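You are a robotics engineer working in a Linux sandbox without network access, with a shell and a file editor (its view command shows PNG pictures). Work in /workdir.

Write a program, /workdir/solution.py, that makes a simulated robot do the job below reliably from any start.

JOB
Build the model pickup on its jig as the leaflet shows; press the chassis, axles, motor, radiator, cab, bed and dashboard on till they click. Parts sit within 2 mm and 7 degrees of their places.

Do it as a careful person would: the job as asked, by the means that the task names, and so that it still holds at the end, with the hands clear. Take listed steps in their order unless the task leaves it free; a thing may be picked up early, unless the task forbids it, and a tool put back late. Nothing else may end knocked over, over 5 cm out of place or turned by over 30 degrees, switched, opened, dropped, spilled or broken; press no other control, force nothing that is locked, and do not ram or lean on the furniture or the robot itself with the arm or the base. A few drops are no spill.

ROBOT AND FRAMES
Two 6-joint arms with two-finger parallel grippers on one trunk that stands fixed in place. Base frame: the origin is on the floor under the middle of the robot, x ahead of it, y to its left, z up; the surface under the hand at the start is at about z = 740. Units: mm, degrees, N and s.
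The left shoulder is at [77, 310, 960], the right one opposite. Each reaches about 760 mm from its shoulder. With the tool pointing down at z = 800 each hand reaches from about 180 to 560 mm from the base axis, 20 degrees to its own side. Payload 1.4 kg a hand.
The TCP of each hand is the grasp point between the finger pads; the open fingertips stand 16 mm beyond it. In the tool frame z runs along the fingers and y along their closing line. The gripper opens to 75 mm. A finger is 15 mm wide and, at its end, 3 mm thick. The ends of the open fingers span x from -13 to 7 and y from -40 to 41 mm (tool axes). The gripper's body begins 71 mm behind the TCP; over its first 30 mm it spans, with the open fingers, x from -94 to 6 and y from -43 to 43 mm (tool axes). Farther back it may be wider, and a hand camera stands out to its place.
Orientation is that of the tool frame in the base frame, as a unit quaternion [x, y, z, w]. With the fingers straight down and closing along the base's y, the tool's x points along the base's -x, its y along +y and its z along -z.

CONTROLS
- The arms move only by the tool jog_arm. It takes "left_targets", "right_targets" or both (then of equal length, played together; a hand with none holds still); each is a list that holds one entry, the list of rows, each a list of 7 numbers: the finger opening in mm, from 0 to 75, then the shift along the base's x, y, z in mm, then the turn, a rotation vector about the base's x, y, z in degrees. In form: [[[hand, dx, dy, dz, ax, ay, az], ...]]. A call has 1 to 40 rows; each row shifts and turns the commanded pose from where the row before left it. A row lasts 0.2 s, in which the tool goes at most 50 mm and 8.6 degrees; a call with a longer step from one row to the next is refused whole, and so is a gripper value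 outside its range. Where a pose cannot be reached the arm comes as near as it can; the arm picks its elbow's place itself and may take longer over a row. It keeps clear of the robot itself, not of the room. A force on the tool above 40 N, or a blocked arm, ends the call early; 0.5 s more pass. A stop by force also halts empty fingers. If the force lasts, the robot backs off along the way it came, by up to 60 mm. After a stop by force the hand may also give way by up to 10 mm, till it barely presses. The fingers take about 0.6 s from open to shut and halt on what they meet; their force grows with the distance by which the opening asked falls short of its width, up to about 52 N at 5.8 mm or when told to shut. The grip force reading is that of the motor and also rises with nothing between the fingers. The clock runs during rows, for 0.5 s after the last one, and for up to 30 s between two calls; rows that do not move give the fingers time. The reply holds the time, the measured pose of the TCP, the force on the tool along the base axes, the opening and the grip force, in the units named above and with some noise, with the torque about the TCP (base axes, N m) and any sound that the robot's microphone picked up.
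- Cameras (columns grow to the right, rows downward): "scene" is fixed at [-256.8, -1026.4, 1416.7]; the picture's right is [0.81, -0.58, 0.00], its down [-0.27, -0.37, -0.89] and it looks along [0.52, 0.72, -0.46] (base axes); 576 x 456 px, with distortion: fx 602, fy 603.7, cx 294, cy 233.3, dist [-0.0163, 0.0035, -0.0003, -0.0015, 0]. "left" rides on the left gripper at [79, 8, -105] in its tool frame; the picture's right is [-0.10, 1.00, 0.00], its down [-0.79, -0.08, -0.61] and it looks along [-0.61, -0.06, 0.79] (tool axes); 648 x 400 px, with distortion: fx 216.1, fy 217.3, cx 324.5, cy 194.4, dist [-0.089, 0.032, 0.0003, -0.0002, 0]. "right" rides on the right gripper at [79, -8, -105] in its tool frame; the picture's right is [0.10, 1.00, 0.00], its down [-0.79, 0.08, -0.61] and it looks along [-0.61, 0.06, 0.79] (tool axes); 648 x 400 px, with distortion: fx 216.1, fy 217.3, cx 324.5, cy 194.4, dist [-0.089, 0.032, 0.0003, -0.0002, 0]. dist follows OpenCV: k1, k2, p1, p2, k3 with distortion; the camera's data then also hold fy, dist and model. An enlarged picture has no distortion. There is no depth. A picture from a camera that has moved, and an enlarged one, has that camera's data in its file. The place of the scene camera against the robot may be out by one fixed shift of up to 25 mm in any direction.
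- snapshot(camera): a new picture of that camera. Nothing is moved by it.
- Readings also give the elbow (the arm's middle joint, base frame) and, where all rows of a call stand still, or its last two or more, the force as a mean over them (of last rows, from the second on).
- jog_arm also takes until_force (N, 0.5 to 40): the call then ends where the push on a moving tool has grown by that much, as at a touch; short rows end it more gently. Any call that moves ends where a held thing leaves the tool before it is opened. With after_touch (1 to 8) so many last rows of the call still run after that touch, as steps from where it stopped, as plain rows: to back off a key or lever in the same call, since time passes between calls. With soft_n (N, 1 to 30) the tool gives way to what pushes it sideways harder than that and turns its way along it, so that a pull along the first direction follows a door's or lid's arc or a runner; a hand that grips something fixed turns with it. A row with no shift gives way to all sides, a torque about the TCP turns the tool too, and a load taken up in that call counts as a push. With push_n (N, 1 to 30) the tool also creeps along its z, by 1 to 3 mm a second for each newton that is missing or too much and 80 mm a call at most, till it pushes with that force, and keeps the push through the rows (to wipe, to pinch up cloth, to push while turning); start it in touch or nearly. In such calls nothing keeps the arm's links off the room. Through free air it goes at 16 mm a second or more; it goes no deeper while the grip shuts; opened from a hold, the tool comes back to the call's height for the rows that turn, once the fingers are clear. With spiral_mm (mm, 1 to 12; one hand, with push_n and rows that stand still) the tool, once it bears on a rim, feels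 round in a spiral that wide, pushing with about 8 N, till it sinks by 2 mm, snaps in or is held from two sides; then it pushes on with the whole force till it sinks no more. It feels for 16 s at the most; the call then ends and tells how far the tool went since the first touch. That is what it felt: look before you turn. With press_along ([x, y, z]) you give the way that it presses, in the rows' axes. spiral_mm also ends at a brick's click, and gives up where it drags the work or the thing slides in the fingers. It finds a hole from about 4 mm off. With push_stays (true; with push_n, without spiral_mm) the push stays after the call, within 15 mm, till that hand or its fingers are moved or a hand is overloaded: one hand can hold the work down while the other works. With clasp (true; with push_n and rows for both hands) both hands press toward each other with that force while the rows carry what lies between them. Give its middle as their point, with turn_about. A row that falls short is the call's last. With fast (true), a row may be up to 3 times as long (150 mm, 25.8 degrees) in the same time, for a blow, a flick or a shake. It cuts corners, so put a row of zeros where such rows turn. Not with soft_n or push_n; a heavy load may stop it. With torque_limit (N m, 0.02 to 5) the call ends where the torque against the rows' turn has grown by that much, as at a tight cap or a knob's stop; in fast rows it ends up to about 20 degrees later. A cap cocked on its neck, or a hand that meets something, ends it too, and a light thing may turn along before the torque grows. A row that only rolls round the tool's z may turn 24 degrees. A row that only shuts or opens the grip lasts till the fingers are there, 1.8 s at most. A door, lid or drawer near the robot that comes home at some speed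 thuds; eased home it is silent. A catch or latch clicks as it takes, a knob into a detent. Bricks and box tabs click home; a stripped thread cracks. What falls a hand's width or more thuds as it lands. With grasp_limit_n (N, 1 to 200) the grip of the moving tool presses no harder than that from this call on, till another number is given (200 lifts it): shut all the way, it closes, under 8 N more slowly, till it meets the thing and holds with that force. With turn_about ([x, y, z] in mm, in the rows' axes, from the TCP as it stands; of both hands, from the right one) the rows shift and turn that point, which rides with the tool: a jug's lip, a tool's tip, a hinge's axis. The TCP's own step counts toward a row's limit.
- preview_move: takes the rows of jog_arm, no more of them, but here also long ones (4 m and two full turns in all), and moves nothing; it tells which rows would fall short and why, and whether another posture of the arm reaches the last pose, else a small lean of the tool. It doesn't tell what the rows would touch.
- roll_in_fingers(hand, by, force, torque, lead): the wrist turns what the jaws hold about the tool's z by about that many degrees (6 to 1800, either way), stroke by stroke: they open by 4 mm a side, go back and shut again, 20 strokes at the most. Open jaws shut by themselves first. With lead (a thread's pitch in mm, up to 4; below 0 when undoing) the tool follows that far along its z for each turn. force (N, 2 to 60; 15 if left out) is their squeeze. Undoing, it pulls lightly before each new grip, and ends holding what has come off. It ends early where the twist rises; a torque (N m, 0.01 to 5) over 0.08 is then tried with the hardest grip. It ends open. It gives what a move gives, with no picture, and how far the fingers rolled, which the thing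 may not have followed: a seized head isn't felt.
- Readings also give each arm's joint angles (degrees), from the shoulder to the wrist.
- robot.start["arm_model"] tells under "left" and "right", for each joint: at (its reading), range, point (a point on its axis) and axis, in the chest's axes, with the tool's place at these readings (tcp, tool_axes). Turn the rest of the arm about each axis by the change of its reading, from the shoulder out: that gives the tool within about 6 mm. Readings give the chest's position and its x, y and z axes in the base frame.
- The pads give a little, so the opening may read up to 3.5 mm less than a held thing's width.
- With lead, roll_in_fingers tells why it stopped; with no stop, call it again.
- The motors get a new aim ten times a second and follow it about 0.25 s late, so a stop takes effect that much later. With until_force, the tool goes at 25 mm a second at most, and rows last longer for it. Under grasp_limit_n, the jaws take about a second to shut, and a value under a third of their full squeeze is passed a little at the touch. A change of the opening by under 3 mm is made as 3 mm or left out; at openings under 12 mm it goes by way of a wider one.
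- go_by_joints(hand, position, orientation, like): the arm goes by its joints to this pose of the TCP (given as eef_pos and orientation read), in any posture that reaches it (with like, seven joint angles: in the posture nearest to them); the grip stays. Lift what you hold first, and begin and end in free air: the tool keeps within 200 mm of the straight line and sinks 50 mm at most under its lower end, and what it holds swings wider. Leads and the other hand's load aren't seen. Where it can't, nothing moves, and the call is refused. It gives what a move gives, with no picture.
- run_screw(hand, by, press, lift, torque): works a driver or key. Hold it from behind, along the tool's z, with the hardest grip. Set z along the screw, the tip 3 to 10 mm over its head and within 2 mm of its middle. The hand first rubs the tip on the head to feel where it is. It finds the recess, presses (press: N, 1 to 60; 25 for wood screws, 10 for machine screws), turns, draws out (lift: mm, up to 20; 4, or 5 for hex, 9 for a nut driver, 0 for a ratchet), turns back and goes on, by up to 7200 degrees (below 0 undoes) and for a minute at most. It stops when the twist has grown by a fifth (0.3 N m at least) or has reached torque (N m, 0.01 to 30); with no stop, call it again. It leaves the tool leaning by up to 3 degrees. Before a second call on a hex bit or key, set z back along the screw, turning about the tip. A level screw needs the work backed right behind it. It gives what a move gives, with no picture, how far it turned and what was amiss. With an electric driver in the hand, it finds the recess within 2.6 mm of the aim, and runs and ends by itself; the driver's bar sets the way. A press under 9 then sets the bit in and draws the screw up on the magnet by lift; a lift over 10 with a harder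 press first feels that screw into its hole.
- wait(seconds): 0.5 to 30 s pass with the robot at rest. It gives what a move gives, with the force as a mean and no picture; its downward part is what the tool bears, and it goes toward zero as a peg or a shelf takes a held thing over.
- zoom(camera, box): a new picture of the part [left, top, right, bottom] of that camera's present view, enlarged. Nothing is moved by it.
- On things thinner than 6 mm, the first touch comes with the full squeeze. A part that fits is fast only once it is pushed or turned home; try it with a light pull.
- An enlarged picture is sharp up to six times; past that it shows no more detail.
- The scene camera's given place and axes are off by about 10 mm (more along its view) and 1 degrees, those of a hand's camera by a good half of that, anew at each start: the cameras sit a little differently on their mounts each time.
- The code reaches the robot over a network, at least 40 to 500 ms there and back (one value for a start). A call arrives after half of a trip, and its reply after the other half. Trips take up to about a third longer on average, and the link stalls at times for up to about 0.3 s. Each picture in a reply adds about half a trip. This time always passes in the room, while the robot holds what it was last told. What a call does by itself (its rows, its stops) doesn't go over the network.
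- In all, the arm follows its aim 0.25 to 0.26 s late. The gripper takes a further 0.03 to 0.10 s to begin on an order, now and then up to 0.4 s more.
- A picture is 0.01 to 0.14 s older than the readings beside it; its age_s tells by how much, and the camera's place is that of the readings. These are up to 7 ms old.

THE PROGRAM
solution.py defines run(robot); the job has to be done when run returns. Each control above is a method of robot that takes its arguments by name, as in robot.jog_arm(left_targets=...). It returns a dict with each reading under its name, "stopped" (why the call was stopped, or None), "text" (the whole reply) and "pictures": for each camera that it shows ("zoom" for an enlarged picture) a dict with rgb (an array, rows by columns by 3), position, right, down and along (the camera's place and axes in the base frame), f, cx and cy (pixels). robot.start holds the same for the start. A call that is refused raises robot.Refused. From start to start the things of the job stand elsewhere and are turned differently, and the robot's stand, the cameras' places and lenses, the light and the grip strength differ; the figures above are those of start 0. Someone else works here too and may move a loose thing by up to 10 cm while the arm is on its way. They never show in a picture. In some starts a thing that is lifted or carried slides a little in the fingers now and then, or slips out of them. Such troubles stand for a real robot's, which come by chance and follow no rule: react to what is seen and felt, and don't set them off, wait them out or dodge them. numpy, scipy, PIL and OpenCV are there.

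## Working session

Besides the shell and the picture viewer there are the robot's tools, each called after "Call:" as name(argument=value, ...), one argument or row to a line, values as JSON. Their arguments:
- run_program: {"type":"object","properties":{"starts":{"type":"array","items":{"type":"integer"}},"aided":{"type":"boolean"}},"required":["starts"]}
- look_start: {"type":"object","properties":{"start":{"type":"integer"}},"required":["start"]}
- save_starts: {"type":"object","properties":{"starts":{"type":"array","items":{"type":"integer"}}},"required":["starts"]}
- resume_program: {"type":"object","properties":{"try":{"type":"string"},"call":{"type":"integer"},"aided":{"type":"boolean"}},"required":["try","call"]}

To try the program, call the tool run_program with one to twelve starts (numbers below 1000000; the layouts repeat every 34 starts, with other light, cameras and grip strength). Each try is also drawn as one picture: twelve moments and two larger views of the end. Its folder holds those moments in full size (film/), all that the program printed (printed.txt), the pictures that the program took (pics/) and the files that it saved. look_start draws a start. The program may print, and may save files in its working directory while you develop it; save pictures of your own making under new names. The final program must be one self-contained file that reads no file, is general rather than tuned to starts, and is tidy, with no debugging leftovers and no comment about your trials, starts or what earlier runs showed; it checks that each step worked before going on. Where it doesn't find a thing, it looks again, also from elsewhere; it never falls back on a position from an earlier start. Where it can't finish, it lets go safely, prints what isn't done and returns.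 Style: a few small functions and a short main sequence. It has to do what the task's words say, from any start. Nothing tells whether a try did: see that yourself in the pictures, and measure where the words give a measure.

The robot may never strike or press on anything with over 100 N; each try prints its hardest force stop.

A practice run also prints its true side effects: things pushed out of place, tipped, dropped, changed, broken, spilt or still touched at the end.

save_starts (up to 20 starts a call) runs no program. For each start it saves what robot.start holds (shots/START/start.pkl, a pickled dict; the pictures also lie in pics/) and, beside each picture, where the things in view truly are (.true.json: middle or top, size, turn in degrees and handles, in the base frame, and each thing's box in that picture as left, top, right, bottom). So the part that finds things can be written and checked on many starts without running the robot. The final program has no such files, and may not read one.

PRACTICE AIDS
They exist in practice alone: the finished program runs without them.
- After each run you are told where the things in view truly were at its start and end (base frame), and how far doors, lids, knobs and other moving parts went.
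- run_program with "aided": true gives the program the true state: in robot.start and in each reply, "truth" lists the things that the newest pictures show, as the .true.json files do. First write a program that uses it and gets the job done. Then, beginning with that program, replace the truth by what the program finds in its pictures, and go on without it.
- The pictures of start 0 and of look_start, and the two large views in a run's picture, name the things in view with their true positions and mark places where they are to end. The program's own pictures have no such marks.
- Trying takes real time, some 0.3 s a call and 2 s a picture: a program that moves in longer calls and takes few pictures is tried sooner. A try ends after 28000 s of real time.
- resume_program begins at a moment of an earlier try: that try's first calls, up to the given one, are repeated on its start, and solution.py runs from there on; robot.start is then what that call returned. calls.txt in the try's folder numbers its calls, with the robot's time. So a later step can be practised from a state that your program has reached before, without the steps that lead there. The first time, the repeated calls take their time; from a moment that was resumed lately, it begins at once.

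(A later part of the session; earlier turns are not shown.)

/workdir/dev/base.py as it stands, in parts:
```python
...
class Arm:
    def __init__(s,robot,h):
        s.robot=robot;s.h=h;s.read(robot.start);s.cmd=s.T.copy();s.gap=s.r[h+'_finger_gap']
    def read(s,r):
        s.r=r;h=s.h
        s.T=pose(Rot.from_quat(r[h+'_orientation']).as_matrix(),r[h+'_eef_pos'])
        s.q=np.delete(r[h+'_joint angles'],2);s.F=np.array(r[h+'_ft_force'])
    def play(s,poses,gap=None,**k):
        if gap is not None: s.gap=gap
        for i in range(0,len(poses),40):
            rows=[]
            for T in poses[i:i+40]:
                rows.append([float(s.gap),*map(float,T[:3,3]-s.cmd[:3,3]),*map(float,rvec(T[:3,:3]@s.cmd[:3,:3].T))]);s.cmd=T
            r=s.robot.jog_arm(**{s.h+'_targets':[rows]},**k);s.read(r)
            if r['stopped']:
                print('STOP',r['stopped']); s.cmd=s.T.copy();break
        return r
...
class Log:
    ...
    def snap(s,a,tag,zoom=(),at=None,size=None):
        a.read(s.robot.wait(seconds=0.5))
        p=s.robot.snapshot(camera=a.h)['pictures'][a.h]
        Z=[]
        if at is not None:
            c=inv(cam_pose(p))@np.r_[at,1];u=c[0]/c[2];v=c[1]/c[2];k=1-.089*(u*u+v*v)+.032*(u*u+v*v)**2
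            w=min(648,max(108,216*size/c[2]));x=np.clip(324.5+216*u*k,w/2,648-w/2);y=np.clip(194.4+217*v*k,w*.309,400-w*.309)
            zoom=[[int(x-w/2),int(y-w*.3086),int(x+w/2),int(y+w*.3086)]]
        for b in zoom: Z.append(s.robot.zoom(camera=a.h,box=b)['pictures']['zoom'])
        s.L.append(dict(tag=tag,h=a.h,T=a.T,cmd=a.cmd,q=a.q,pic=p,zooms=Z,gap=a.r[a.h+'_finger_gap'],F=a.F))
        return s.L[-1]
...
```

```bash
mkdir -p /workdir/src; cd /workdir; cat > src/01_geometry.py <<'EOF'
"""Builds the model pickup on its jig.

The world frame is that of the cutting mat: the origin lies in the middle of its near edge, x points
away from the robot, y to the left, z up from its top. The mat's grid tells where a hand's camera
truly is, and shape models of the parts, fitted to the edges in the pictures, tell where the parts are.
Lengths are in mm, angles in degrees.
"""
import itertools
from dataclasses import dataclass, field

import cv2
import numpy as np
from scipy.spatial import ConvexHull
from scipy.spatial.transform import Rotation

cv2.setNumThreads(1)
norm = np.linalg.norm
X, Y, Z = np.eye(3)


# ---------------------------------------------------------------- poses

def turn(vector):
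    """Rotation matrix of a rotation vector."""
    return Rotation.from_rotvec(np.radians(np.array(vector, float))).as_matrix()


def turn_of(matrix):
    """Rotation vector of a rotation matrix or of a pose."""
    return np.degrees(Rotation.from_matrix(matrix[..., :3, :3]).as_rotvec())


def pose(place=(0, 0, 0), rotation=np.eye(3)):
    place, rotation = np.asarray(place, float), np.asarray(rotation)
    out = np.zeros(np.broadcast_shapes(place.shape[:-1], rotation.shape[:-2]) + (4, 4))
    out[..., :3, :3], out[..., :3, 3], out[..., 3, 3] = rotation, place, 1
    return out


def spin(axis, angle, place=(0, 0, 0)):
    """Pose at a place, turned about the x, y or z axis (0, 1, 2); takes arrays of angles."""
    angle = np.radians(angle)
    out = np.zeros(np.shape(angle) + (3, 3))
    i, j = (axis + 1) % 3, (axis + 2) % 3
    out[..., axis, axis] = 1
    out[..., i, i] = out[..., j, j] = np.cos(angle)
    out[..., j, i], out[..., i, j] = np.sin(angle), -np.sin(angle)
    return pose(place, out)


def inv(frame):
    back = np.swapaxes(frame[..., :3, :3], -1, -2)
    return pose(-(back @ frame[..., :3, 3:])[..., 0], back)


def apply(frame, points):
    return np.asarray(points, float) @ np.swapaxes(frame[..., :3, :3], -1, -2) + (
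        frame[..., None, :3, 3] if frame.ndim > 2 else frame[:3, 3])


def moved(frame, step):
    """The pose shifted by step[:3] and turned about its own origin by step[3:], in the outer axes."""
    step = np.asarray(step, float)
    rotation = frame[..., :3, :3] if step.shape[-1] == 3 else turn(step[..., 3:]) @ frame[..., :3, :3]
    return pose(frame[..., :3, 3] + step[..., :3], rotation)


def step_to(start, goal):
    """The step that moves one pose to another."""
    rotation = goal[..., :3, :3] @ np.swapaxes(start[..., :3, :3], -1, -2)
    return np.concatenate([goal[..., :3, 3] - start[..., :3, 3], turn_of(rotation)], -1)


def unit(vector):
    return vector / np.maximum(norm(vector, axis=-1, keepdims=True), 1e-9)


def tool_down(place, yaw=0, lean=0, sideways=0):
    """Tool pose with the fingers down; a positive lean swings them ahead, away from the camera."""
    return spin(2, yaw, place) @ spin(1, -np.asarray(lean)) @ spin(0, sideways) @ spin(1, 180)


# ---------------------------------------------------------------- arm kinematics (side: 1 right, -1 left)

JOINT_LOW = np.array([-148, -88, 2, -88, 2, -118.0])
JOINT_HIGH = np.array([173, 118, 175, 88, 178, 118.0])
TCP_FROM_WRIST = np.array([44.2, 0, 166.2])


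def shoulder(side):
    return np.array([60, -300 * side, 960.1])


def links(side, q):
    """Frames of the six joints and of the tool in the robot's base frame."""
    q = np.moveaxis(np.asarray(q, float), -1, 0)
    steps = [spin(2, side * q[0], shoulder(side)), spin(1, q[1], (20, 0, 0)), spin(1, q[2], (0, 0, 264)),
             spin(1, q[3], (-60, 0, 245)), spin(0, side * (q[4] - 90), (0, 0, 74)), spin(2, side * q[5]),
             pose(TCP_FROM_WRIST)]
    return list(itertools.accumulate(steps, np.matmul))


def joints_for(side, tool):
    """Joint angles for tool poses in the base frame; beyond its reach the elbow is at its stop."""
    wrist = tool[..., :3, 3] - tool[..., :3, :3] @ TCP_FROM_WRIST - shoulder(side)
    heading = np.arctan2(wrist[..., 1], wrist[..., 0])
    local = spin(2, -np.degrees(heading)) @ tool
    x, z = local[..., :3, 0], local[..., :3, 2]
    pitch = np.arctan2(z[..., 0], z[..., 2]) % (2 * np.pi)
    out = np.hypot(wrist[..., 0], wrist[..., 1]) - 20 - 74 * np.sin(pitch)
    up = wrist[..., 2] - 74 * np.cos(pitch)
    upper, fore, crank = 264.0, np.hypot(60, 245), np.arctan2(60, 245)
    cosine = (out ** 2 + up ** 2 - upper ** 2 - fore ** 2) / (2 * upper * fore)
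    bend = np.where(cosine < 1, np.arccos(np.clip(cosine, -1, 1)), -crank)
    lift = np.arctan2(out, up) - np.arctan2(fore * np.sin(bend), upper + fore * np.cos(bend))
    level = np.stack([np.cos(pitch), 0 * pitch, -np.sin(pitch)], -1)
    roll = np.arctan2((x * np.cross(z, level)).sum(-1), (x * level).sum(-1))
    return np.degrees(np.stack([side * heading, lift, bend + crank, pitch - lift - bend - crank,
                                np.pi / 2 - side * np.arcsin(np.clip(z[..., 1], -1, 1)), side * roll], -1))


def joint_margin(q):
    """How far the joints are from their stops and the arm from being stretched out."""
    return np.minimum(np.minimum(q - JOINT_LOW, JOINT_HIGH - q).min(-1), q[..., 2] - 22)
EOF
cat > src/02_views.py <<'EOF'


# ---------------------------------------------------------------- pictures and the mat's grid

MAT_DEPTH, MAT_HALF_WIDTH, MAT_THICKNESS, MAT_HEIGHT, GRID = 540, 360, 6, 746, 20


class View:
    """A picture with its lens and the camera's pose in the world."""

    def __init__(self, picture, camera):
        self.rgb, self.camera = picture["rgb"], camera
        self.focal = np.array([picture["f"], picture.get("fy", picture["f"])])
        self.centre = np.array([picture["cx"], picture["cy"]])
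        self.dist = np.array(picture.get("dist", np.zeros(5)), float)
        self.size = np.array(self.rgb.shape[1::-1])

    def pixels(self, points):
        """Where world points lie in the picture."""
        local = (points - self.camera[:3, 3]) @ self.camera[:3, :3]
        flat = local[..., :2] / np.maximum(local[..., 2:], 1e-3)
        if self.dist.any():
            k1, k2, p1, p2, k3 = self.dist
            x, y = flat[..., 0], flat[..., 1]
            r = np.minimum(x * x + y * y, 6)
            flat = flat * (1 + r * (k1 + r * (k2 + r * k3)))[..., None] + np.stack(
                [2 * p1 * x * y + p2 * (r + 2 * x * x), p1 * (r + 2 * y * y) + 2 * p2 * x * y], -1)
        return flat * self.focal + self.centre

    def rays(self, pixels):
        """Directions of pixels in the camera's axes."""
        lens = np.array([[self.focal[0], 0, self.centre[0]], [0, self.focal[1], self.centre[1]], [0, 0, 1]])
        flat = cv2.undistortPointsIter(np.array(pixels, float).reshape(-1, 1, 2), lens, self.dist, None, None,
                                       (cv2.TERM_CRITERIA_COUNT, 12, 0))[:, 0]
        return np.c_[flat, np.ones(len(flat))]

    def inside(self, pixels, border=1):
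        return ((pixels >= border) & (pixels <= self.size - 1 - border)).all(-1)


def sample(image, pixels):
    """The image's values at pixels given as an array of rows by columns by 2."""
    return cv2.remap(image, pixels.astype(np.float32), None, cv2.INTER_LINEAR, borderMode=cv2.BORDER_REPLICATE)


def is_purple(rgb):
    red, green, blue = np.moveaxis(cv2.GaussianBlur(rgb.astype(np.float32), (0, 0), 1.0) + 4, -1, 0)
    return (blue > 1.2 * green) & (red > 0.93 * green) & (blue > 1.03 * red)


def grid_points(rgb):
    """Points on the thin bright lines of the mat, strongest first, and the lines' directions."""
    grey = np.log(cv2.GaussianBlur(rgb.astype(np.float32) @ np.float32([0.35, 0.5, 0.15]), (0, 0), 1.1) + 10)
    gx, gy = cv2.Sobel(grey, -1, 1, 0, ksize=1) / 2, cv2.Sobel(grey, -1, 0, 1, ksize=1) / 2
    xx, yy = cv2.Sobel(grey, -1, 2, 0, ksize=1), cv2.Sobel(grey, -1, 0, 2, ksize=1)
    xy = cv2.Sobel(gx, -1, 0, 1, ksize=1) / 2
    ridge = np.maximum(np.hypot((xx - yy) / 2, xy) - (xx + yy) / 2, 0)
    on_mat = cv2.erode(is_purple(rgb).astype(np.uint8), np.ones((5, 5), np.uint8)) > 0
    y, x = np.nonzero(on_mat & (ridge > 0.004))
    angle = np.arctan2(*(cv2.GaussianBlur(-m * ridge, (0, 0), 1.5)[y, x] for m in (2 * xy, xx - yy))) / 2
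    across = np.c_[np.cos(angle), np.sin(angle)]
    offset = across * ((gx[y, x] * across[:, 0] + gy[y, x] * across[:, 1]) / ridge[y, x])[:, None]
    keep = np.flatnonzero(abs(offset).max(1, initial=0) < 0.55)
    keep = keep[np.argsort(-ridge[y, x][keep])[:4000]]
    return (np.c_[x, y] + offset)[keep], across[keep, ::-1] * [-1, 1]


def on_mat_plane(camera, rays):
    ways = rays @ camera[:3, :3].T
    depth = -camera[2, 3] / np.minimum(ways[:, 2], -1e-3)
    return camera[:3, 3] + ways * depth[:, None], ways, depth


def lines_of_patch(points, axis, middle):
    """For a small patch of roughly placed grid points: the line of each, and whether it lies on it."""
    warps = np.outer(np.exp(1j * np.radians(np.arange(-8, 9, 2))), np.arange(0.86, 1.15, 0.035)).ravel()
    warped = ((points[:, :2] - middle[:2]) @ [1, 1j])[:, None] * warps
    cells = np.zeros(len(points))
    for k, values in enumerate((warped.real, warped.imag)):
        values = values[axis == k] / GRID
        phases = np.exp(2j * np.pi * values).mean(0)
        best = abs(phases).argmax()
        cells[axis == k] = values[:, best] - np.angle(phases[best]) / (2 * np.pi) + np.round(middle[k] / GRID)
    return np.round(cells) * GRID, abs(cells - np.round(cells)) < 0.15


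def grow_grid_fit(view, rays, axis, lines, used, doubt):
    """Fits the camera's pose to a patch of the grid, then to ever more of it."""
    camera, rows = view.camera, np.arange(len(rays))
    prior = 30 * np.diag(1 / np.r_[30, 30, doubt[0], [doubt[1]] * 3] ** 2)
    width, spread = 2.0, None
    for round_ in range(14):
        points, ways, depth = on_mat_plane(camera, rays)
        slope = np.eye(3)[axis]
        slope[:, 2] = -ways[rows, axis] / ways[:, 2]
        jacobian = np.c_[slope, np.radians(np.cross(points - camera[:3, 3], slope))]
        noise = 0.5 * depth / view.focal[0] * norm(slope, axis=1)
        if round_ > 1:
            lines = np.round(points[rows, axis] / GRID) * GRID
            unsure = 6 * np.sqrt(((jacobian @ spread) * jacobian).sum(1))
            used, width = unsure < 3, np.hypot(unsure, 1.5 * noise)
        error = points[rows, axis] - lines
        weight = used / (noise * (1 + (error / width) ** 2)) ** 2
        spread = np.linalg.inv(jacobian.T @ (jacobian * weight[:, None]) + prior)
        camera = moved(camera, -spread @ (jacobian.T @ (weight * error) + prior @ step_to(view.camera, camera)))
    return np.mean(abs(error) < np.minimum(2 * noise + 0.3, 2)), camera, 9 * spread


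def camera_from_grid(view, doubt):
    """The camera's pose (up to whole cells) and its covariance, or None if too little grid shows."""
    pixels, along = grid_points(view.rgb)
    if len(pixels) < 200:
        return None
    rays = view.rays(pixels)
    points, ways, depth = on_mat_plane(view.camera, rays)
    run = abs(on_mat_plane(view.camera, view.rays(pixels + along))[0] - points)[:, :2]
    keep = (run.min(1) < 0.4 * run.max(1)) & (depth < 600) & (unit(ways)[:, 2] < -0.3)
    rays, points, axis = rays[keep], points[keep], run[keep].argmin(1)
    if len(rays) < 150:
        return None
    near = norm(points - view.camera[:3, 3], axis=1) ** -3
    best = (0.0, None, None)
    for middle in points[np.random.default_rng(0).choice(len(points), 8, p=near / near.sum())]:
        patch = norm(points - middle, axis=1) < 50
        if np.bincount(axis[patch], minlength=2).min() >= 30 and best[0] < 0.8:
            lines, used = np.zeros(len(rays)), patch.copy()
            lines[patch], used[patch] = lines_of_patch(points[patch], axis[patch], middle)
            best = max(best, grow_grid_fit(view, rays, axis, lines, used, doubt), key=lambda fit: fit[0])
    if best[0] < 0.6:
        return None
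    camera = best[1]
    camera[:2, 3] -= np.round((camera[:2, 3] - view.camera[:2, 3]) / GRID) * GRID
    return camera, best[2]


def cells_off(view):
    """By how many mm (whole cells) the mat's outline lies off its place in this view, or None."""
    reach = 14
    xs = np.arange(-reach * GRID, MAT_DEPTH + reach * GRID, GRID) + GRID / 2
    ys = np.arange(-MAT_HALF_WIDTH - reach * GRID, MAT_HALF_WIDTH + reach * GRID, GRID) + GRID / 2
    pixels = view.pixels(np.stack(np.meshgrid(xs, ys, 0.0, indexing="ij"), -1)[:, :, 0])
    red, green, blue = np.moveaxis(sample(view.rgb, pixels).astype(float), -1, 0)
    purple = sample(is_purple(view.rgb).astype(np.float32), pixels) > 0.5
    wood = (red > 1.15 * blue) & (green > 1.05 * blue) & (red > 60)
    votes = (view.inside(pixels) * (1.0 * purple - wood)).astype(np.float32)
    outline = np.ones((MAT_DEPTH // GRID, 2 * MAT_HALF_WIDTH // GRID), np.float32)
    score = cv2.matchTemplate(votes, outline, cv2.TM_CCORR)
    second, first = np.sort(score.ravel())[-2:]
    return (np.array(np.unravel_index(score.argmax(), score.shape)) - reach) * GRID if first - second > 2.5 else None
EOF
cat > src/03_arm.py <<'EOF'


# ---------------------------------------------------------------- the arms

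CAMERA_MOUNT = {1: pose((79.1, -7.9, -104.6), turn((-30.57, -27.72, 81.05))),
                -1: pose((79.1, 7.9, -104.6), turn((-28.45, -31.36, 91.71)))}
OPEN = 75


class Calibration:
    """Maps an arm's readings to true poses in the world, learnt from the camera's sights of the grid.

    Its values: the shoulder's pose (6), the joints' zeros (6), their give under gravity (6), their
    backlash (6) and the camera's seat on its mount (6).
    """
    USUAL = np.r_[np.zeros(12), 0, 0.05, 0, 0.45, 0.4, 0, -0.13, 0, 0, 0, -0.04, 0, np.zeros(6)]
    DOUBT = np.r_[200, 200, 6, 1, 1, 1, 1, 1, 1, 2, 2, 2, 1e-3, 0.06, 0.06, 0.2, 0.5, 1e-3,
                  0.03, 0.01, 0.01, 0.01, 0.02, 0.02, 5, 5, 5, 0.6, 0.6, 0.6]
    SCATTER = np.diag([0.4, 0.4, 0.25, 0.06, 0.06, 0.07]) ** 2

    def __init__(self, side):
        self.side, self.values, self.sights = side, self.USUAL.copy(), []
        self.spread = np.diag(self.DOUBT ** 2)
        self.update_frames()

    def update_frames(self):
        self.base = moved(pose(shoulder(self.side) - (260, 0, MAT_HEIGHT)), self.values[:6]) @ pose(-shoulder(self.side))
        self.mount = moved(CAMERA_MOUNT[self.side], self.values[24:])

    def axes(self, frames):
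        return np.stack([frame[..., :3, k] * (self.side if k != 1 else 1)
                         for frame, k in zip(frames, (2, 1, 1, 1, 0, 2))], -2)

    def loads(self, q):
        """Gravity's torque on each joint, in N m."""
        frames = links(self.side, q)
        torque = np.zeros(np.shape(q))
        for link, middle, weight in ((1, (0, 0, 132), 12), (2, (-50, 0, 130), 10), (3, (0, 0, 50), 4), (5, (0, 0, 70), 10)):
            lever = (frames[link] @ (*middle, 1))[..., None, :3] - np.stack([f[..., :3, 3] for f in frames[:6]], -2)
            torque += (np.cross(lever, -Z * weight / 1000) * self.axes(frames)).sum(-1) * (np.arange(6) <= link)
        return torque

    def joint_errors(self, loads, slack):
        return self.values[6:12] + self.values[12:18] * loads + self.values[18:24] * slack

    def tool(self, q, slack):
        return self.base @ links(self.side, q + self.joint_errors(self.loads(q), slack))[-1]

    def linear(self, q, loads, slack):
        """Camera poses for the readings, and how they change with the values."""
        frames = [self.base @ frame for frame in links(self.side, q + self.joint_errors(loads, slack))]
        camera, axes = frames[-1] @ self.mount, self.axes(frames)

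        def turning(about, through):
            lever = camera[:, None, :3, 3] - through
            return np.swapaxes(np.concatenate([np.radians(np.cross(about, lever)), about + 0 * lever], -1), 1, 2)

        joint = turning(axes, np.stack([frame[:, :3, 3] for frame in frames[:6]], 1))
        base = np.tile(np.eye(6), (len(q), 1, 1))
        base[:, :, 3:] = turning(np.eye(3), np.tile(apply(self.base, shoulder(self.side)), (3, 1)))
        seat = np.zeros((len(q), 6, 6))
        seat[:, :3, :3] = seat[:, 3:, 3:] = frames[-1][:, :3, :3]
        return camera, np.concatenate([base, joint, joint * loads[:, None], joint * slack[:, None], seat], 2)

    def doubt(self, q, slack):
        """Covariance of the camera's pose as told by a reading."""
        jacobian = self.linear(q[None], self.loads(q)[None], slack[None])[1][0]
        return jacobian @ self.spread @ jacobian.T + self.SCATTER

    def learn(self, q, slack, camera, spread):
        self.sights.append((q, self.loads(q), slack, camera, np.linalg.inv(spread + self.SCATTER)))
        q, loads, slack, seen, weight = map(np.array, zip(*self.sights))
        for _ in range(3 if len(q) < 20 else 1):
            told, jacobian = self.linear(q, loads, slack)
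            error = step_to(told, seen)[..., None]
            surprise = (np.swapaxes(error, 1, 2) @ weight @ error) if len(q) > 8 else 0
            weighted = np.swapaxes(jacobian, 1, 2) @ (weight / np.sqrt(1 + surprise / 20))
            self.spread = np.linalg.inv((weighted @ jacobian).sum(0) + np.diag(self.DOUBT ** -2))
            self.values += self.spread @ ((weighted @ error).sum(0)[:, 0] - (self.values - self.USUAL) / self.DOUBT ** 2)
            self.update_frames()


class Arm:
    """One arm, moved to poses of the world."""

    def __init__(self, robot, name):
        self.robot, self.name, self.side = robot, name, 1 if name == "right" else -1
        self.calibration = Calibration(self.side)
        self.q, self.slack, self.sounds = None, np.zeros(6), []
        self.last_sight = np.zeros(6), np.zeros(6)
        self.note(robot.start)
        self.aim, self.opening = self.reading, self.gap

    def note(self, reply):
        self.reading = pose(reply[self.name + "_eef_pos"], Rotation.from_quat(reply[self.name + "_orientation"]).as_matrix())
        q = joints_for(self.side, self.reading)
        if self.q is not None:
            self.slack = np.clip(self.slack + (q - self.q) / 0.14, -1, 1)
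        self.q, self.gap, self.reply = q, reply[self.name + "_finger_gap"], reply
        self.force = np.array(reply.get(self.name + "_mean force", reply[self.name + "_ft_force"]))
        self.sounds += [line for line in reply["text"].splitlines() if "click" in line or "thud" in line]

    def remainder(self, q):
        """What the calibration left unexplained in the last sight; it holds only near that posture."""
        seen_at, step = self.last_sight
        return step * np.exp(-norm(q - seen_at) ** 2 / 25 ** 2)

    @property
    def tool(self):
        return moved(self.calibration.tool(self.q, self.slack), self.remainder(self.q))

    def joints(self, tools):
        """The joint readings at which the tool has these poses, backlash left aside."""
        q = joints_for(self.side, inv(self.calibration.base) @ tools)
        return q - self.calibration.joint_errors(self.calibration.loads(q), 0)

    def exact_joints(self, tool):
        q = self.joints(moved(tool, -self.remainder(self.joints(tool))))
        backlash = self.calibration.values[18:24]
        way = q - (self.q + backlash * self.slack)
        return q - backlash * np.where(abs(way) > 0.03, np.sign(way), self.slack)

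    def play(self, aims, **options):
        """Runs through commanded poses of the base frame; tells whether the arm kept up with them."""
        for first in range(0, len(aims), 40):
            path = np.array([self.aim, *aims[first:first + 40]])
            rows = np.c_[np.full(len(path) - 1, self.opening), step_to(path[:-1], path[1:])]
            reply = self.robot.jog_arm(**{self.name + "_targets": [rows.round(4).tolist()]}, **options)
            self.note(reply)
            self.aim = path[-1]
            if reply["stopped"] or "short" in reply["text"]:
                self.aim = self.reading
                return False
        return True

    def through(self, postures, rest=1, stride=40, **options):
        """Moves by the joints through the postures, in rows of at most the stride."""
        aims, start = [], joints_for(self.side, self.aim)
        for goal in postures:
            count = 1
            while True:
                path = links(self.side, np.linspace(start, goal, count + 1))[-1]
                steps = step_to(path[:-1], path[1:])
                need = max(norm(steps[:, :3], axis=1).max() / stride, norm(steps[:, 3:], axis=1).max() / 8.3)
                if need <= 1:
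                    break
                count = max(count + 1, int(count * need))
            aims, start = aims + list(path[1:]), goal
        return self.play(aims + aims[-1:] * rest, **options)

    def straight(self, goal, stride=15, **options):
        """Moves in a straight line to a pose."""
        start = self.tool
        step = step_to(start, goal)
        count = int(norm(step[:3]) / 30) + 1
        between = [self.joints(moved(start, step * k / count)) for k in range(1, count)]
        return self.through(between + [self.exact_joints(goal)], stride=stride, **options)

    def nudge(self, goal, **options):
        """Moves the aim by what the tool lacks to a pose nearby, which makes up for the joints' friction."""
        return self.through([joints_for(self.side, self.aim) + self.exact_joints(goal) - self.q], stride=10, **options)

    def grip(self, opening, rows=4):
        self.opening = opening
        return self.play([self.aim] * rows)

    def look(self):
        """A wide picture. The grid in it corrects the camera's pose and teaches the calibration."""
        view = View(self.robot.snapshot(camera=self.name)["pictures"][self.name], self.tool @ self.calibration.mount)
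        doubt = np.sqrt(np.diag(self.calibration.doubt(self.q, self.slack)))
        fit = camera_from_grid(view, (2 * doubt[2], 2 * doubt[3:].max()))
        view.sure = False
        if fit is None:
            return view
        told, view.camera = view.camera, fit[0]
        if doubt[:2].max() > 3.5:
            shift = cells_off(view)
            if shift is None:
                view.camera = told
                return view
            view.camera[:2, 3] -= shift
        elif (abs(step_to(told, view.camera)) > 6 * np.hypot(doubt, np.sqrt(np.diag(fit[1])))).any():
            view.camera = told
            return view
        self.calibration.learn(self.q, self.slack, view.camera, fit[1])
        tool = self.calibration.tool(self.q, self.slack)
        told, scatter = tool @ self.calibration.mount, 4 * Calibration.SCATTER
        view.camera = moved(told, scatter @ np.linalg.solve(scatter + fit[1], step_to(told, view.camera)))
        self.last_sight = self.q, step_to(tool, view.camera @ inv(self.calibration.mount))
        view.sure = True
        return view

    def enlarge(self, view, points):
        """An enlarged picture of world points, from where the wide view was just taken."""
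        pixels = np.clip(view.pixels(points), 0, view.size)
        low, high = pixels.min(0), pixels.max(0)
        half = view.size / 2 * np.clip(((high - low) / view.size).max(), 1 / 6, 1)
        middle = np.clip((low + high) / 2, half, view.size - half)
        box = np.r_[middle - half, middle + half].round().astype(int).tolist()
        return View(self.robot.zoom(camera=self.name, box=box)["pictures"]["zoom"], view.camera)
EOF
cat > build.py <<'EOF'
import glob,sys
src=''.join(open(f).read() for f in sorted(glob.glob('/workdir/src/*.py')))
extra=''.join('\n\n'+open(f).read() for f in sys.argv[1:])
open('/workdir/solution.py','w').write(src+extra)
open('/workdir/lib.py','w').write(src)
EOF
cat > dev/x1.py <<'EOF'
import pickle,time
def run(robot):
    np.set_printoptions(precision=2,suppress=True,linewidth=200)
    R=Arm(robot,'right');L=Arm(robot,'left');log=[]
    park=lambda a:a.through([joints_for(a.side,tool_down((250,-430*a.side,1000),0,0))])
    park(R);park(L)
    for a in (R,L):
        s=a.side
        for i,(x,y,z,yaw,lean,sw) in enumerate([(300,200,990,0,-12,0),(330,330,940,50,-5,0),(300,120,930,-50,-5,15),(420,220,900,0,20,-20),(380,80,900,100,0,0),(350,60,880,-60,20,0),(330,200,870,90,20,15),(400,150,880,0,-15,20)]):
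            T=tool_down((x,-y*s,z),yaw*s,lean,sw*s);q=joints_for(s,T)
            ok=a.through([q]);told=a.tool@a.calibration.mount;v=a.look()
            print(a.name,i,ok,joint_margin(q).round(),v.sure,step_to(told,v.camera),np.sqrt(np.diag(a.calibration.doubt(a.q,a.slack)))[:2])
            log.append((a.name,v,a.calibration.mount))
        print(a.calibration.values[:12],a.calibration.values[24:],np.sqrt(np.diag(a.calibration.spread))[24:])
        rng=np.random.default_rng(0)
        for k in range(4):
            G=tool_down((rng.uniform(100,200),-s*rng.uniform(0,100),80),s*rng.uniform(0,100),rng.uniform(0,20))
            a.through([a.joints(moved(G,(0,0,40)))]);a.straight(G);a.look()
            E=[]
            for j in range(6):
                e0=step_to(G,a.tool);a.look();e=step_to(G,a.tool);E.append(np.r_[e[:3],norm(e0[:2]-e[:2])])
                if j==3: G=moved(G,(0,0,-8))
                a.nudge(G)
            print(' | '.join(str(e.round(1)) for e in E))
        print(a.calibration.values[:12],a.calibration.values[24:],np.sqrt(np.diag(a.calibration.spread))[24:])
        park(a)
    print(robot.jog_arm(right_targets=[[[75,-40,20,-40,0,0,0]]*0+[[75,-30,20,-30,0,0,0]]*6])['text'][-500:])
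    pickle.dump([(n,v.__dict__,m) for n,v,m in log],open('log.pkl','wb'))
EOF
python3 build.py dev/x1.py
```

```text
(no output)
```

Call:
run_program(
  starts=[12,16,2],
)

```text
start 12: the program ran to its end; ended at 211 s after 157 calls; force stops 0; side effects: none; picture: runs/007_start12/film.png
truly, at the start (base frame, mm): chrome truck bumper middle [306.0, 326.0, 753.0], turned 50.0 degrees; whitewall wheel middle [384.0, 261.0, 773.0], turned -90.0 degrees; whitewall wheel middle [430.0, 261.0, 773.0], turned -90.0 degrees; chrome truck bumper middle [255.0, 220.0, 754.0], turned 5.0 degrees; whitewall wheel middle [476.0, 261.0, 773.0], turned -90.0 degrees; whitewall wheel middle [522.0, 261.0, 773.0], turned -90.0 degrees; tan bucket seat middle [231.0, -66.0, 762.0], turned 125.0 degrees; tan bucket seat middle [388.0, -149.0, 763.0], turned 109.0 degrees; chrome windshield middle [242.0, -181.0, 761.0], turned -44.0 degrees; chrome roll bar middle [255.0, -325.0, 769.0], turned -166.0 degrees; white fuel tank middle [406.0, -416.0, 754.0], turned 62.0 degrees; black chassis middle [323.0, -40.0, 754.0], turned -90.0 degrees; gray axle middle [497.0, 192.0, 751.0], turned -103.0 degrees; gray axle middle [525.0, 4.0, 751.0], turned 170.0 degrees; yellow truck motor middle [404.0, 191.0, 765.0], turned 8.0 degrees; chrome radiator shell middle [366.0, -86.0, 753.0], turned -1.0 degrees
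truly, at the end (base frame, mm): chrome truck bumper middle [306.0, 326.0, 753.0], turned 50.0 degrees; whitewall wheel middle [476.0, 261.0, 773.0], turned -90.0 degrees; whitewall wheel middle [522.0, 261.0, 773.0], turned -90.0 degrees; tan bucket seat middle [231.0, -66.0, 762.0], turned 125.0 degrees; tan bucket seat middle [388.0, -149.0, 763.0], turned 109.0 degrees; chrome windshield middle [242.0, -181.0, 761.0], turned -44.0 degrees; chrome roll bar middle [255.0, -325.0, 769.0], turned -166.0 degrees; white fuel tank middle [406.0, -416.0, 754.0], turned 62.0 degrees; black chassis middle [323.0, -40.0, 754.0], turned -90.0 degrees; gray axle middle [497.0, 192.0, 751.0], turned -103.0 degrees; gray axle middle [525.0, 4.0, 751.0], turned 170.0 degrees; chrome radiator shell middle [366.0, -86.0, 753.0], turned -1.0 degrees; red truck cab middle [508.0, -240.0, 763.0], turned -90.0 degrees; red pickup bed middle [327.0, -344.0, 759.0], turned 72.0 degrees; red dashboard middle [433.0, -284.0, 754.0], turned -10.0 degrees; brown carton left bottom flap middle [295.0, -640.0, 748.0], turned to 0.0 degrees (shut 90.0, open 0.0)
truly, parts that move: brown carton left bottom flap turns from 90 (shut) to 0 (open) degrees: 0 at the start, 0 to 0 on the way, 0 at the end
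.8 -0.3 -0.8  0.1]
[0.1 0.5 3.  0. ] | [-0.2  0.  -0.3  0.3] | [ 0.1 -0.5 -0.3  0.7] | [ 0.1 -0.5 -0.4  0. ] | [ 0.4 -0.2  1.   0.8] | [-0.1  0.8 -0.1  0.2]
[-0.6 -0.3  2.9  0. ] | [-1.2 -0.4 -1.   0. ] | [-0.9 -0.3 -0.9  0.2] | [1.1 0.2 0.  0.2] | [ 1.3 -0.2  1.2  0.1] | [ 0.  -0.4  0.1  0.2]
[ 0.7 -2.3  2.8  0.1] | [-0.6 -0.4 -1.8  0.3] | [-0.7  1.  -0.2  0.5] | [-0.3  1.1 -0.3  0.2] | [-0.2  0.5  2.2  0.2] | [-0.2 -0.5 -0.9  0.4]
[21.69 42.42 -3.75  0.04 -1.41  0.1   0.1   0.53 -0.23  0.23  0.38 -3.42] [ 4.66  4.49 -7.76  0.28 -0.23 -0.46] [0.13 1.25 0.49 0.02 0.02 0.56]
left 0 True -0.0 True [23.46 38.56 -7.66 -1.57 -1.91  0.73] [0.7  0.64]
left 1 True 19.0 True [-4.45 -3.56 -0.75 -0.4  -0.11  0.3 ] [0.85 0.83]
left 2 True 40.0 True [ 0.61  2.7  -2.22 -0.08 -0.01 -0.4 ] [0.64 0.61]
left 3 True 39.0 True [0.83 1.64 1.21 0.12 0.13 0.15] [0.54 0.57]
left 4 True 22.0 True [-0.51 -0.63 -0.75  0.35  0.23  0.12] [0.61 0.59]
left 5 True 15.0 True [-0.05 -0.27 -0.07 -0.01  0.16  0.01] [0.51 0.53]
left 6 True 25.0 True [ 0.46 -0.78 -0.12  0.03 -0.09  0.02] [0.53 0.52]
left 7 True 15.0 True [ 0.42  0.37  0.08 -0.12 -0.15  0.19] [0.49 0.5 ]
[15.77 42.37 -3.49  0.06 -0.92  0.19 -0.19  0.1   0.05 -1.45 -1.38  0.38] [-7.21 -1.89  2.65  0.03 -0.05  0.01] [0.23 1.15 0.59 0.04 0.04 0.56]
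[-2.6 -1.5  2.4  0.1] | [ 0.1  0.7 -0.3  0.3] | [ 1.4 -0.3 -0.7  0.5] | [-1.2  1.8 -5.6  0.4] | [ 0.3 -0.1  1.7  0.4] | [ 0.4 -0.1  0.4  0.1]
[ 0.2 -1.2  2.9  0. ] | [-0.8 -0.4  0.1  0.2] | [-0.4  1.5 -1.5  0.3] | [1.9 1.2 0.  0.7] | [ 0.9 -0.3  0.7  0.3] | [-0.1  0.2 -1.   0.3]
[ 0.3 -0.2  2.4  0.1] | [-0.3 -0.  -0.8  0.1] | [-0.8  0.3 -3.   0.3] | [-1.   0.4 -2.3  0.2] | [ 1.7 -1.6  5.   0.3] | [0.8 0.1 1.5 0.2]
[-6.6 10.1 -7.5  0.1] | [-6.5  4.  -0.8  0.5] | [-4.9  3.3  3.8  0.5] | [-6.   4.5 -4.6  0.1] | [-3.9  3.2  1.3  0.4] | [-3.1  3.2  1.   0.4]
[15.69 42.89 -3.97  0.13 -0.89  0.18 -0.18  0.07 -0.14 -1.23 -1.46  0.4 ] [-6.9  -1.94  2.8  -0.   -0.01  0.01] [0.14 1.14 0.51 0.02 0.02 0.56]
3, 2.5]
right_wrist_torque: [0.03, 0.05, 0.07]
right_finger_gap: 75.0
right_gripper_force: 0.0
right_joint angles: [-24.9, -30.1, 0.0, 148.4, 62.1, 89.9, -25.0]
right_elbow: [-42.0, -252.9, 1188.0]
right hand out of reach, approached as far as the arm can: row 4 (row 4: the arm would meet the robot's body; short by 7.0 mm and 0.0 degrees)
right joints allow a turn about the tool's z of: [0.0, 0.0]
chest position: [-0.0, -0.1, 960.1]
chest axes: [[1.0, 0.0, 0.0], [0.0, 1.0, 0.0], [0.0, 0.0, 1.0]]

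start 16: the program crashed; ended at 0 s after 1 calls; force stops 0; side effects: none; picture: runs/007_start16/film.png
truly, at the start (base frame, mm): chrome truck bumper middle [212.0, 327.0, 754.0], turned -99.0 degrees; whitewall wheel middle [334.0, 311.0, 773.0], turned -90.0 degrees; whitewall wheel middle [380.0, 311.0, 773.0], turned -90.0 degrees; chrome truck bumper middle [208.0, 268.0, 754.0], turned 17.0 degrees; whitewall wheel middle [426.0, 311.0, 773.0], turned -90.0 degrees; whitewall wheel middle [472.0, 311.0, 773.0], turned -90.0 degrees; tan bucket seat middle [417.0, -193.0, 763.0], turned 95.0 degrees; tan bucket seat middle [444.0, -244.0, 763.0], turned 74.0 degrees; chrome windshield middle [222.0, -225.0, 761.0], turned 89.0 degrees; chrome roll bar middle [353.0, -335.0, 769.0], turned -107.0 degrees; white fuel tank middle [191.0, -288.0, 760.0], turned -46.0 degrees; black chassis middle [201.0, 35.0, 754.0], turned 83.0 degrees; gray axle middle [443.0, 185.0, 751.0], turned -90.0 degrees; gray axle middle [443.0, 237.0, 751.0], turned -90.0 degrees; yellow truck motor middle [332.0, 154.0, 765.0], turned 120.0 degrees; chrome radiator shell middle [466.0, 58.0, 753.0], turned -171.0 degrees
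truly, at the end (base frame, mm): chrome truck bumper middle [212.0, 327.0, 754.0], turned -99.0 degrees; whitewall wheel middle [334.0, 311.0, 773.0], turned -90.0 degrees; whitewall wheel middle [380.0, 311.0, 773.0], turned -90.0 degrees; chrome truck bumper middle [208.0, 268.0, 754.0], turned 17.0 degrees; whitewall wheel middle [426.0, 311.0, 773.0], turned -90.0 degrees; whitewall wheel middle [472.0, 311.0, 773.0], turned -90.0 degrees; tan bucket seat middle [417.0, -193.0, 763.0], turned 95.0 degrees; tan bucket seat middle [444.0, -244.0, 763.0], turned 74.0 degrees; chrome windshield middle [222.0, -225.0, 761.0], turned 89.0 degrees; chrome roll bar middle [353.0, -335.0, 769.0], turned -107.0 degrees; white fuel tank middle [191.0, -288.0, 760.0], turned -46.0 degrees; black chassis middle [201.0, 35.0, 754.0], turned 83.0 degrees; gray axle middle [443.0, 185.0, 751.0], turned -90.0 degrees; gray axle middle [443.0, 237.0, 751.0], turned -90.0 degrees; yellow truck motor middle [332.0, 154.0, 765.0], turned 120.0 degrees; chrome radiator shell middle [466.0, 58.0, 753.0], turned -171.0 degrees
Traceback (most recent call last):
  File "solution.py", line 481, in run
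    park(R);park(L)
    ~~~~^^^
  File "solution.py", line 480, in <lambda>
    park=lambda a:a.through([joints_for(a.side,tool_down((250,-430*a.side,1000),0,0))])
                  ~~~~~~~~~^^^^^^^^^^^^^^^^^^^^^^^^^^^^^^^^^^^^^^^^^^^^^^^^^^^^^^^^^^^^
  File "solution.py", line 422, in through
    return self.play(aims + aims[-1:] * rest, **options)
           ~~~~~~~~~^^^^^^^^^^^^^^^^^^^^^^^^^^^^^^^^^^^^
  File "solution.py", line 401, in play
    reply = self.robot.jog_arm(**{self.name + "_targets": [rows.round(4).tolist()]}, **options)
Refused: 75.1 is not a number from 0 to 75

start 2: the program crashed; ended at 0 s after 1 calls; force stops 0; side effects: none; picture: runs/007_start2/film.png
truly, at the start (base frame, mm): chrome truck bumper middle [531.0, 391.0, 751.0], turned -41.0 degrees; whitewall wheel middle [484.0, 311.0, 773.0], turned -90.0 degrees; whitewall wheel middle [530.0, 311.0, 773.0], turned -90.0 degrees; chrome truck bumper middle [429.0, 187.0, 754.0], turned -74.0 degrees; whitewall wheel middle [576.0, 311.0, 773.0], turned -90.0 degrees; whitewall wheel middle [622.0, 311.0, 773.0], turned -90.0 degrees; tan bucket seat middle [375.0, -108.0, 763.0], turned -178.0 degrees; tan bucket seat middle [695.0, -246.0, 763.0], turned 78.0 degrees; chrome windshield middle [423.0, -240.0, 761.0], turned -90.0 degrees; chrome roll bar middle [321.0, -156.0, 763.0], turned 5.0 degrees; white fuel tank middle [653.0, -333.0, 760.0], turned 140.0 degrees; black chassis middle [454.0, 6.0, 754.0], turned -90.0 degrees; gray axle middle [407.0, 68.0, 751.0], turned -178.0 degrees; gray axle middle [702.0, 262.0, 751.0], turned -94.0 degrees; yellow truck motor middle [332.0, 51.0, 764.0], turned -175.0 degrees; chrome radiator shell middle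 [553.0, 132.0, 753.0], turned -79.0 degrees
truly, at the end (base frame, mm): chrome truck bumper middle [531.0, 391.0, 751.0], turned -41.0 degrees; whitewall wheel middle [484.0, 311.0, 773.0], turned -90.0 degrees; whitewall wheel middle [530.0, 311.0, 773.0], turned -90.0 degrees; chrome truck bumper middle [429.0, 187.0, 754.0], turned -74.0 degrees; whitewall wheel middle [576.0, 311.0, 773.0], turned -90.0 degrees; whitewall wheel middle [622.0, 311.0, 773.0], turned -90.0 degrees; tan bucket seat middle [375.0, -108.0, 763.0], turned -178.0 degrees; tan bucket seat middle [695.0, -246.0, 763.0], turned 78.0 degrees; chrome windshield middle [423.0, -240.0, 761.0], turned -90.0 degrees; chrome roll bar middle [321.0, -156.0, 763.0], turned 5.0 degrees; white fuel tank middle [653.0, -333.0, 760.0], turned 140.0 degrees; black chassis middle [454.0, 6.0, 754.0], turned -90.0 degrees; gray axle middle [407.0, 68.0, 751.0], turned -178.0 degrees; gray axle middle [702.0, 262.0, 751.0], turned -94.0 degrees; yellow truck motor middle [332.0, 51.0, 764.0], turned -175.0 degrees; chrome radiator shell middle [553.0, 132.0, 753.0], turned -79.0 degrees
Traceback (most recent call last):
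  File "solution.py", line 481, in run
    park(R);park(L)
    ~~~~^^^
  File "solution.py", line 480, in <lambda>
    park=lambda a:a.through([joints_for(a.side,tool_down((250,-430*a.side,1000),0,0))])
                  ~~~~~~~~~^^^^^^^^^^^^^^^^^^^^^^^^^^^^^^^^^^^^^^^^^^^^^^^^^^^^^^^^^^^^
  File "solution.py", line 422, in through
    return self.play(aims + aims[-1:] * rest, **options)
           ~~~~~~~~~^^^^^^^^^^^^^^^^^^^^^^^^^^^^^^^^^^^^
  File "solution.py", line 401, in play
    reply = self.robot.jog_arm(**{self.name + "_targets": [rows.round(4).tolist()]}, **options)
Refused: 75.1 is not a number from 0 to 75
```

```bash
cd /workdir; cat runs/007*12/printed.txt; grep -h "|" runs/007*t16/printed.txt runs/007*t2/printed.txt;  grep -h "False" runs/007*t16/printed.txt runs/007*t2/printed.txt
```

```text
right 0 True -0.0 True [16.19 40.13  8.06 -0.07 -1.38  4.18] [0.81 0.71]
right 1 True 19.0 True [-4.31 -6.33 -1.35  0.48  0.33  0.03] [0.69 0.79]
right 2 True 40.0 True [-3.79 -0.48 -1.42 -0.11  0.1   0.34] [0.63 0.62]
right 3 True 39.0 True [-0.13  0.35  0.71 -0.14  0.29 -0.34] [0.54 0.56]
right 4 True 22.0 True [-0.36  0.29 -0.87  0.12  0.04 -0.15] [0.62 0.58]
right 5 True 15.0 True [-0.36  0.57 -0.52 -0.17  0.04  0.07] [0.51 0.52]
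right 6 True 25.0 True [ 1.07  0.1   0.31  0.   -0.24 -0.07] [0.53 0.52]
right 7 True 15.0 True [ 0.78  0.64  0.15 -0.03  0.11  0.15] [0.49 0.51]
[22.18 42.33 -3.32  0.02 -1.38  0.12  0.12  0.44 -0.23  0.13  0.38 -3.43] [ 5.05  4.38 -7.54  0.25 -0.32 -0.45] [0.23 1.26 0.59 0.04 0.04 0.56]
[-1.5 -0.3  2.5  0. ] | [-0.6  0.1 -1.2  0.5] | [ 1.2 -0.1 -1.   0.4] | [ 0.6  0.5 -1.   0.1] | [-0.1  0.7  4.   0.4] | [-0.8 -0.3 -0.8  0.1]
[0.1 0.5 3.  0. ] | [-0.2  0.  -0.3  0.3] | [ 0.1 -0.5 -0.3  0.7] | [ 0.1 -0.5 -0.4  0. ] | [ 0.4 -0.2  1.   0.8] | [-0.1  0.8 -0.1  0.2]
[-0.6 -0.3  2.9  0. ] | [-1.2 -0.4 -1.   0. ] | [-0.9 -0.3 -0.9  0.2] | [1.1 0.2 0.  0.2] | [ 1.3 -0.2  1.2  0.1] | [ 0.  -0.4  0.1  0.2]
[ 0.7 -2.3  2.8  0.1] | [-0.6 -0.4 -1.8  0.3] | [-0.7  1.  -0.2  0.5] | [-0.3  1.1 -0.3  0.2] | [-0.2  0.5  2.2  0.2] | [-0.2 -0.5 -0.9  0.4]
[21.69 42.42 -3.75  0.04 -1.41  0.1   0.1   0.53 -0.23  0.23  0.38 -3.42] [ 4.66  4.49 -7.76  0.28 -0.23 -0.46] [0.13 1.25 0.49 0.02 0.02 0.56]
left 0 True -0.0 True [23.46 38.56 -7.66 -1.57 -1.91  0.73] [0.7  0.64]
left 1 True 19.0 True [-4.45 -3.56 -0.75 -0.4  -0.11  0.3 ] [0.85 0.83]
left 2 True 40.0 True [ 0.61  2.7  -2.22 -0.08 -0.01 -0.4 ] [0.64 0.61]
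left 3 True 39.0 True [0.83 1.64 1.21 0.12 0.13 0.15] [0.54 0.57]
left 4 True 22.0 True [-0.51 -0.63 -0.75  0.35  0.23  0.12] [0.61 0.59]
left 5 True 15.0 True [-0.05 -0.27 -0.07 -0.01  0.16  0.01] [0.51 0.53]
left 6 True 25.0 True [ 0.46 -0.78 -0.12  0.03 -0.09  0.02] [0.53 0.52]
left 7 True 15.0 True [ 0.42  0.37  0.08 -0.12 -0.15  0.19] [0.49 0.5 ]
[15.77 42.37 -3.49  0.06 -0.92  0.19 -0.19  0.1   0.05 -1.45 -1.38  0.38] [-7.21 -1.89  2.65  0.03 -0.05  0.01] [0.23 1.15 0.59 0.04 0.04 0.56]
[-2.6 -1.5  2.4  0.1] | [ 0.1  0.7 -0.3  0.3] | [ 1.4 -0.3 -0.7  0.5] | [-1.2  1.8 -5.6  0.4] | [ 0.3 -0.1  1.7  0.4] | [ 0.4 -0.1  0.4  0.1]
[ 0.2 -1.2  2.9  0. ] | [-0.8 -0.4  0.1  0.2] | [-0.4  1.5 -1.5  0.3] | [1.9 1.2 0.  0.7] | [ 0.9 -0.3  0.7  0.3] | [-0.1  0.2 -1.   0.3]
[ 0.3 -0.2  2.4  0.1] | [-0.3 -0.  -0.8  0.1] | [-0.8  0.3 -3.   0.3] | [-1.   0.4 -2.3  0.2] | [ 1.7 -1.6  5.   0.3] | [0.8 0.1 1.5 0.2]
[-6.6 10.1 -7.5  0.1] | [-6.5  4.  -0.8  0.5] | [-4.9  3.3  3.8  0.5] | [-6.   4.5 -4.6  0.1] | [-3.9  3.2  1.3  0.4] | [-3.1  3.2  1.   0.4]
[15.69 42.89 -3.97  0.13 -0.89  0.18 -0.18  0.07 -0.14 -1.23 -1.46  0.4 ] [-6.9  -1.94  2.8  -0.   -0.01  0.01] [0.14 1.14 0.51 0.02 0.02 0.56]
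3, 2.5]
right_wrist_torque: [0.03, 0.05, 0.07]
right_finger_gap: 75.0
right_gripper_force: 0.0
right_joint angles: [-24.9, -30.1, 0.0, 148.4, 62.1, 89.9, -25.0]
right_elbow: [-42.0, -252.9, 1188.0]
right hand out of reach, approached as far as the arm can: row 4 (row 4: the arm would meet the robot's body; short by 7.0 mm and 0.0 degrees)
right joints allow a turn about the tool's z of: [0.0, 0.0]
chest position: [-0.0, -0.1, 960.1]
chest axes: [[1.0, 0.0, 0.0], [0.0, 1.0, 0.0], [0.0, 0.0, 1.0]]
```

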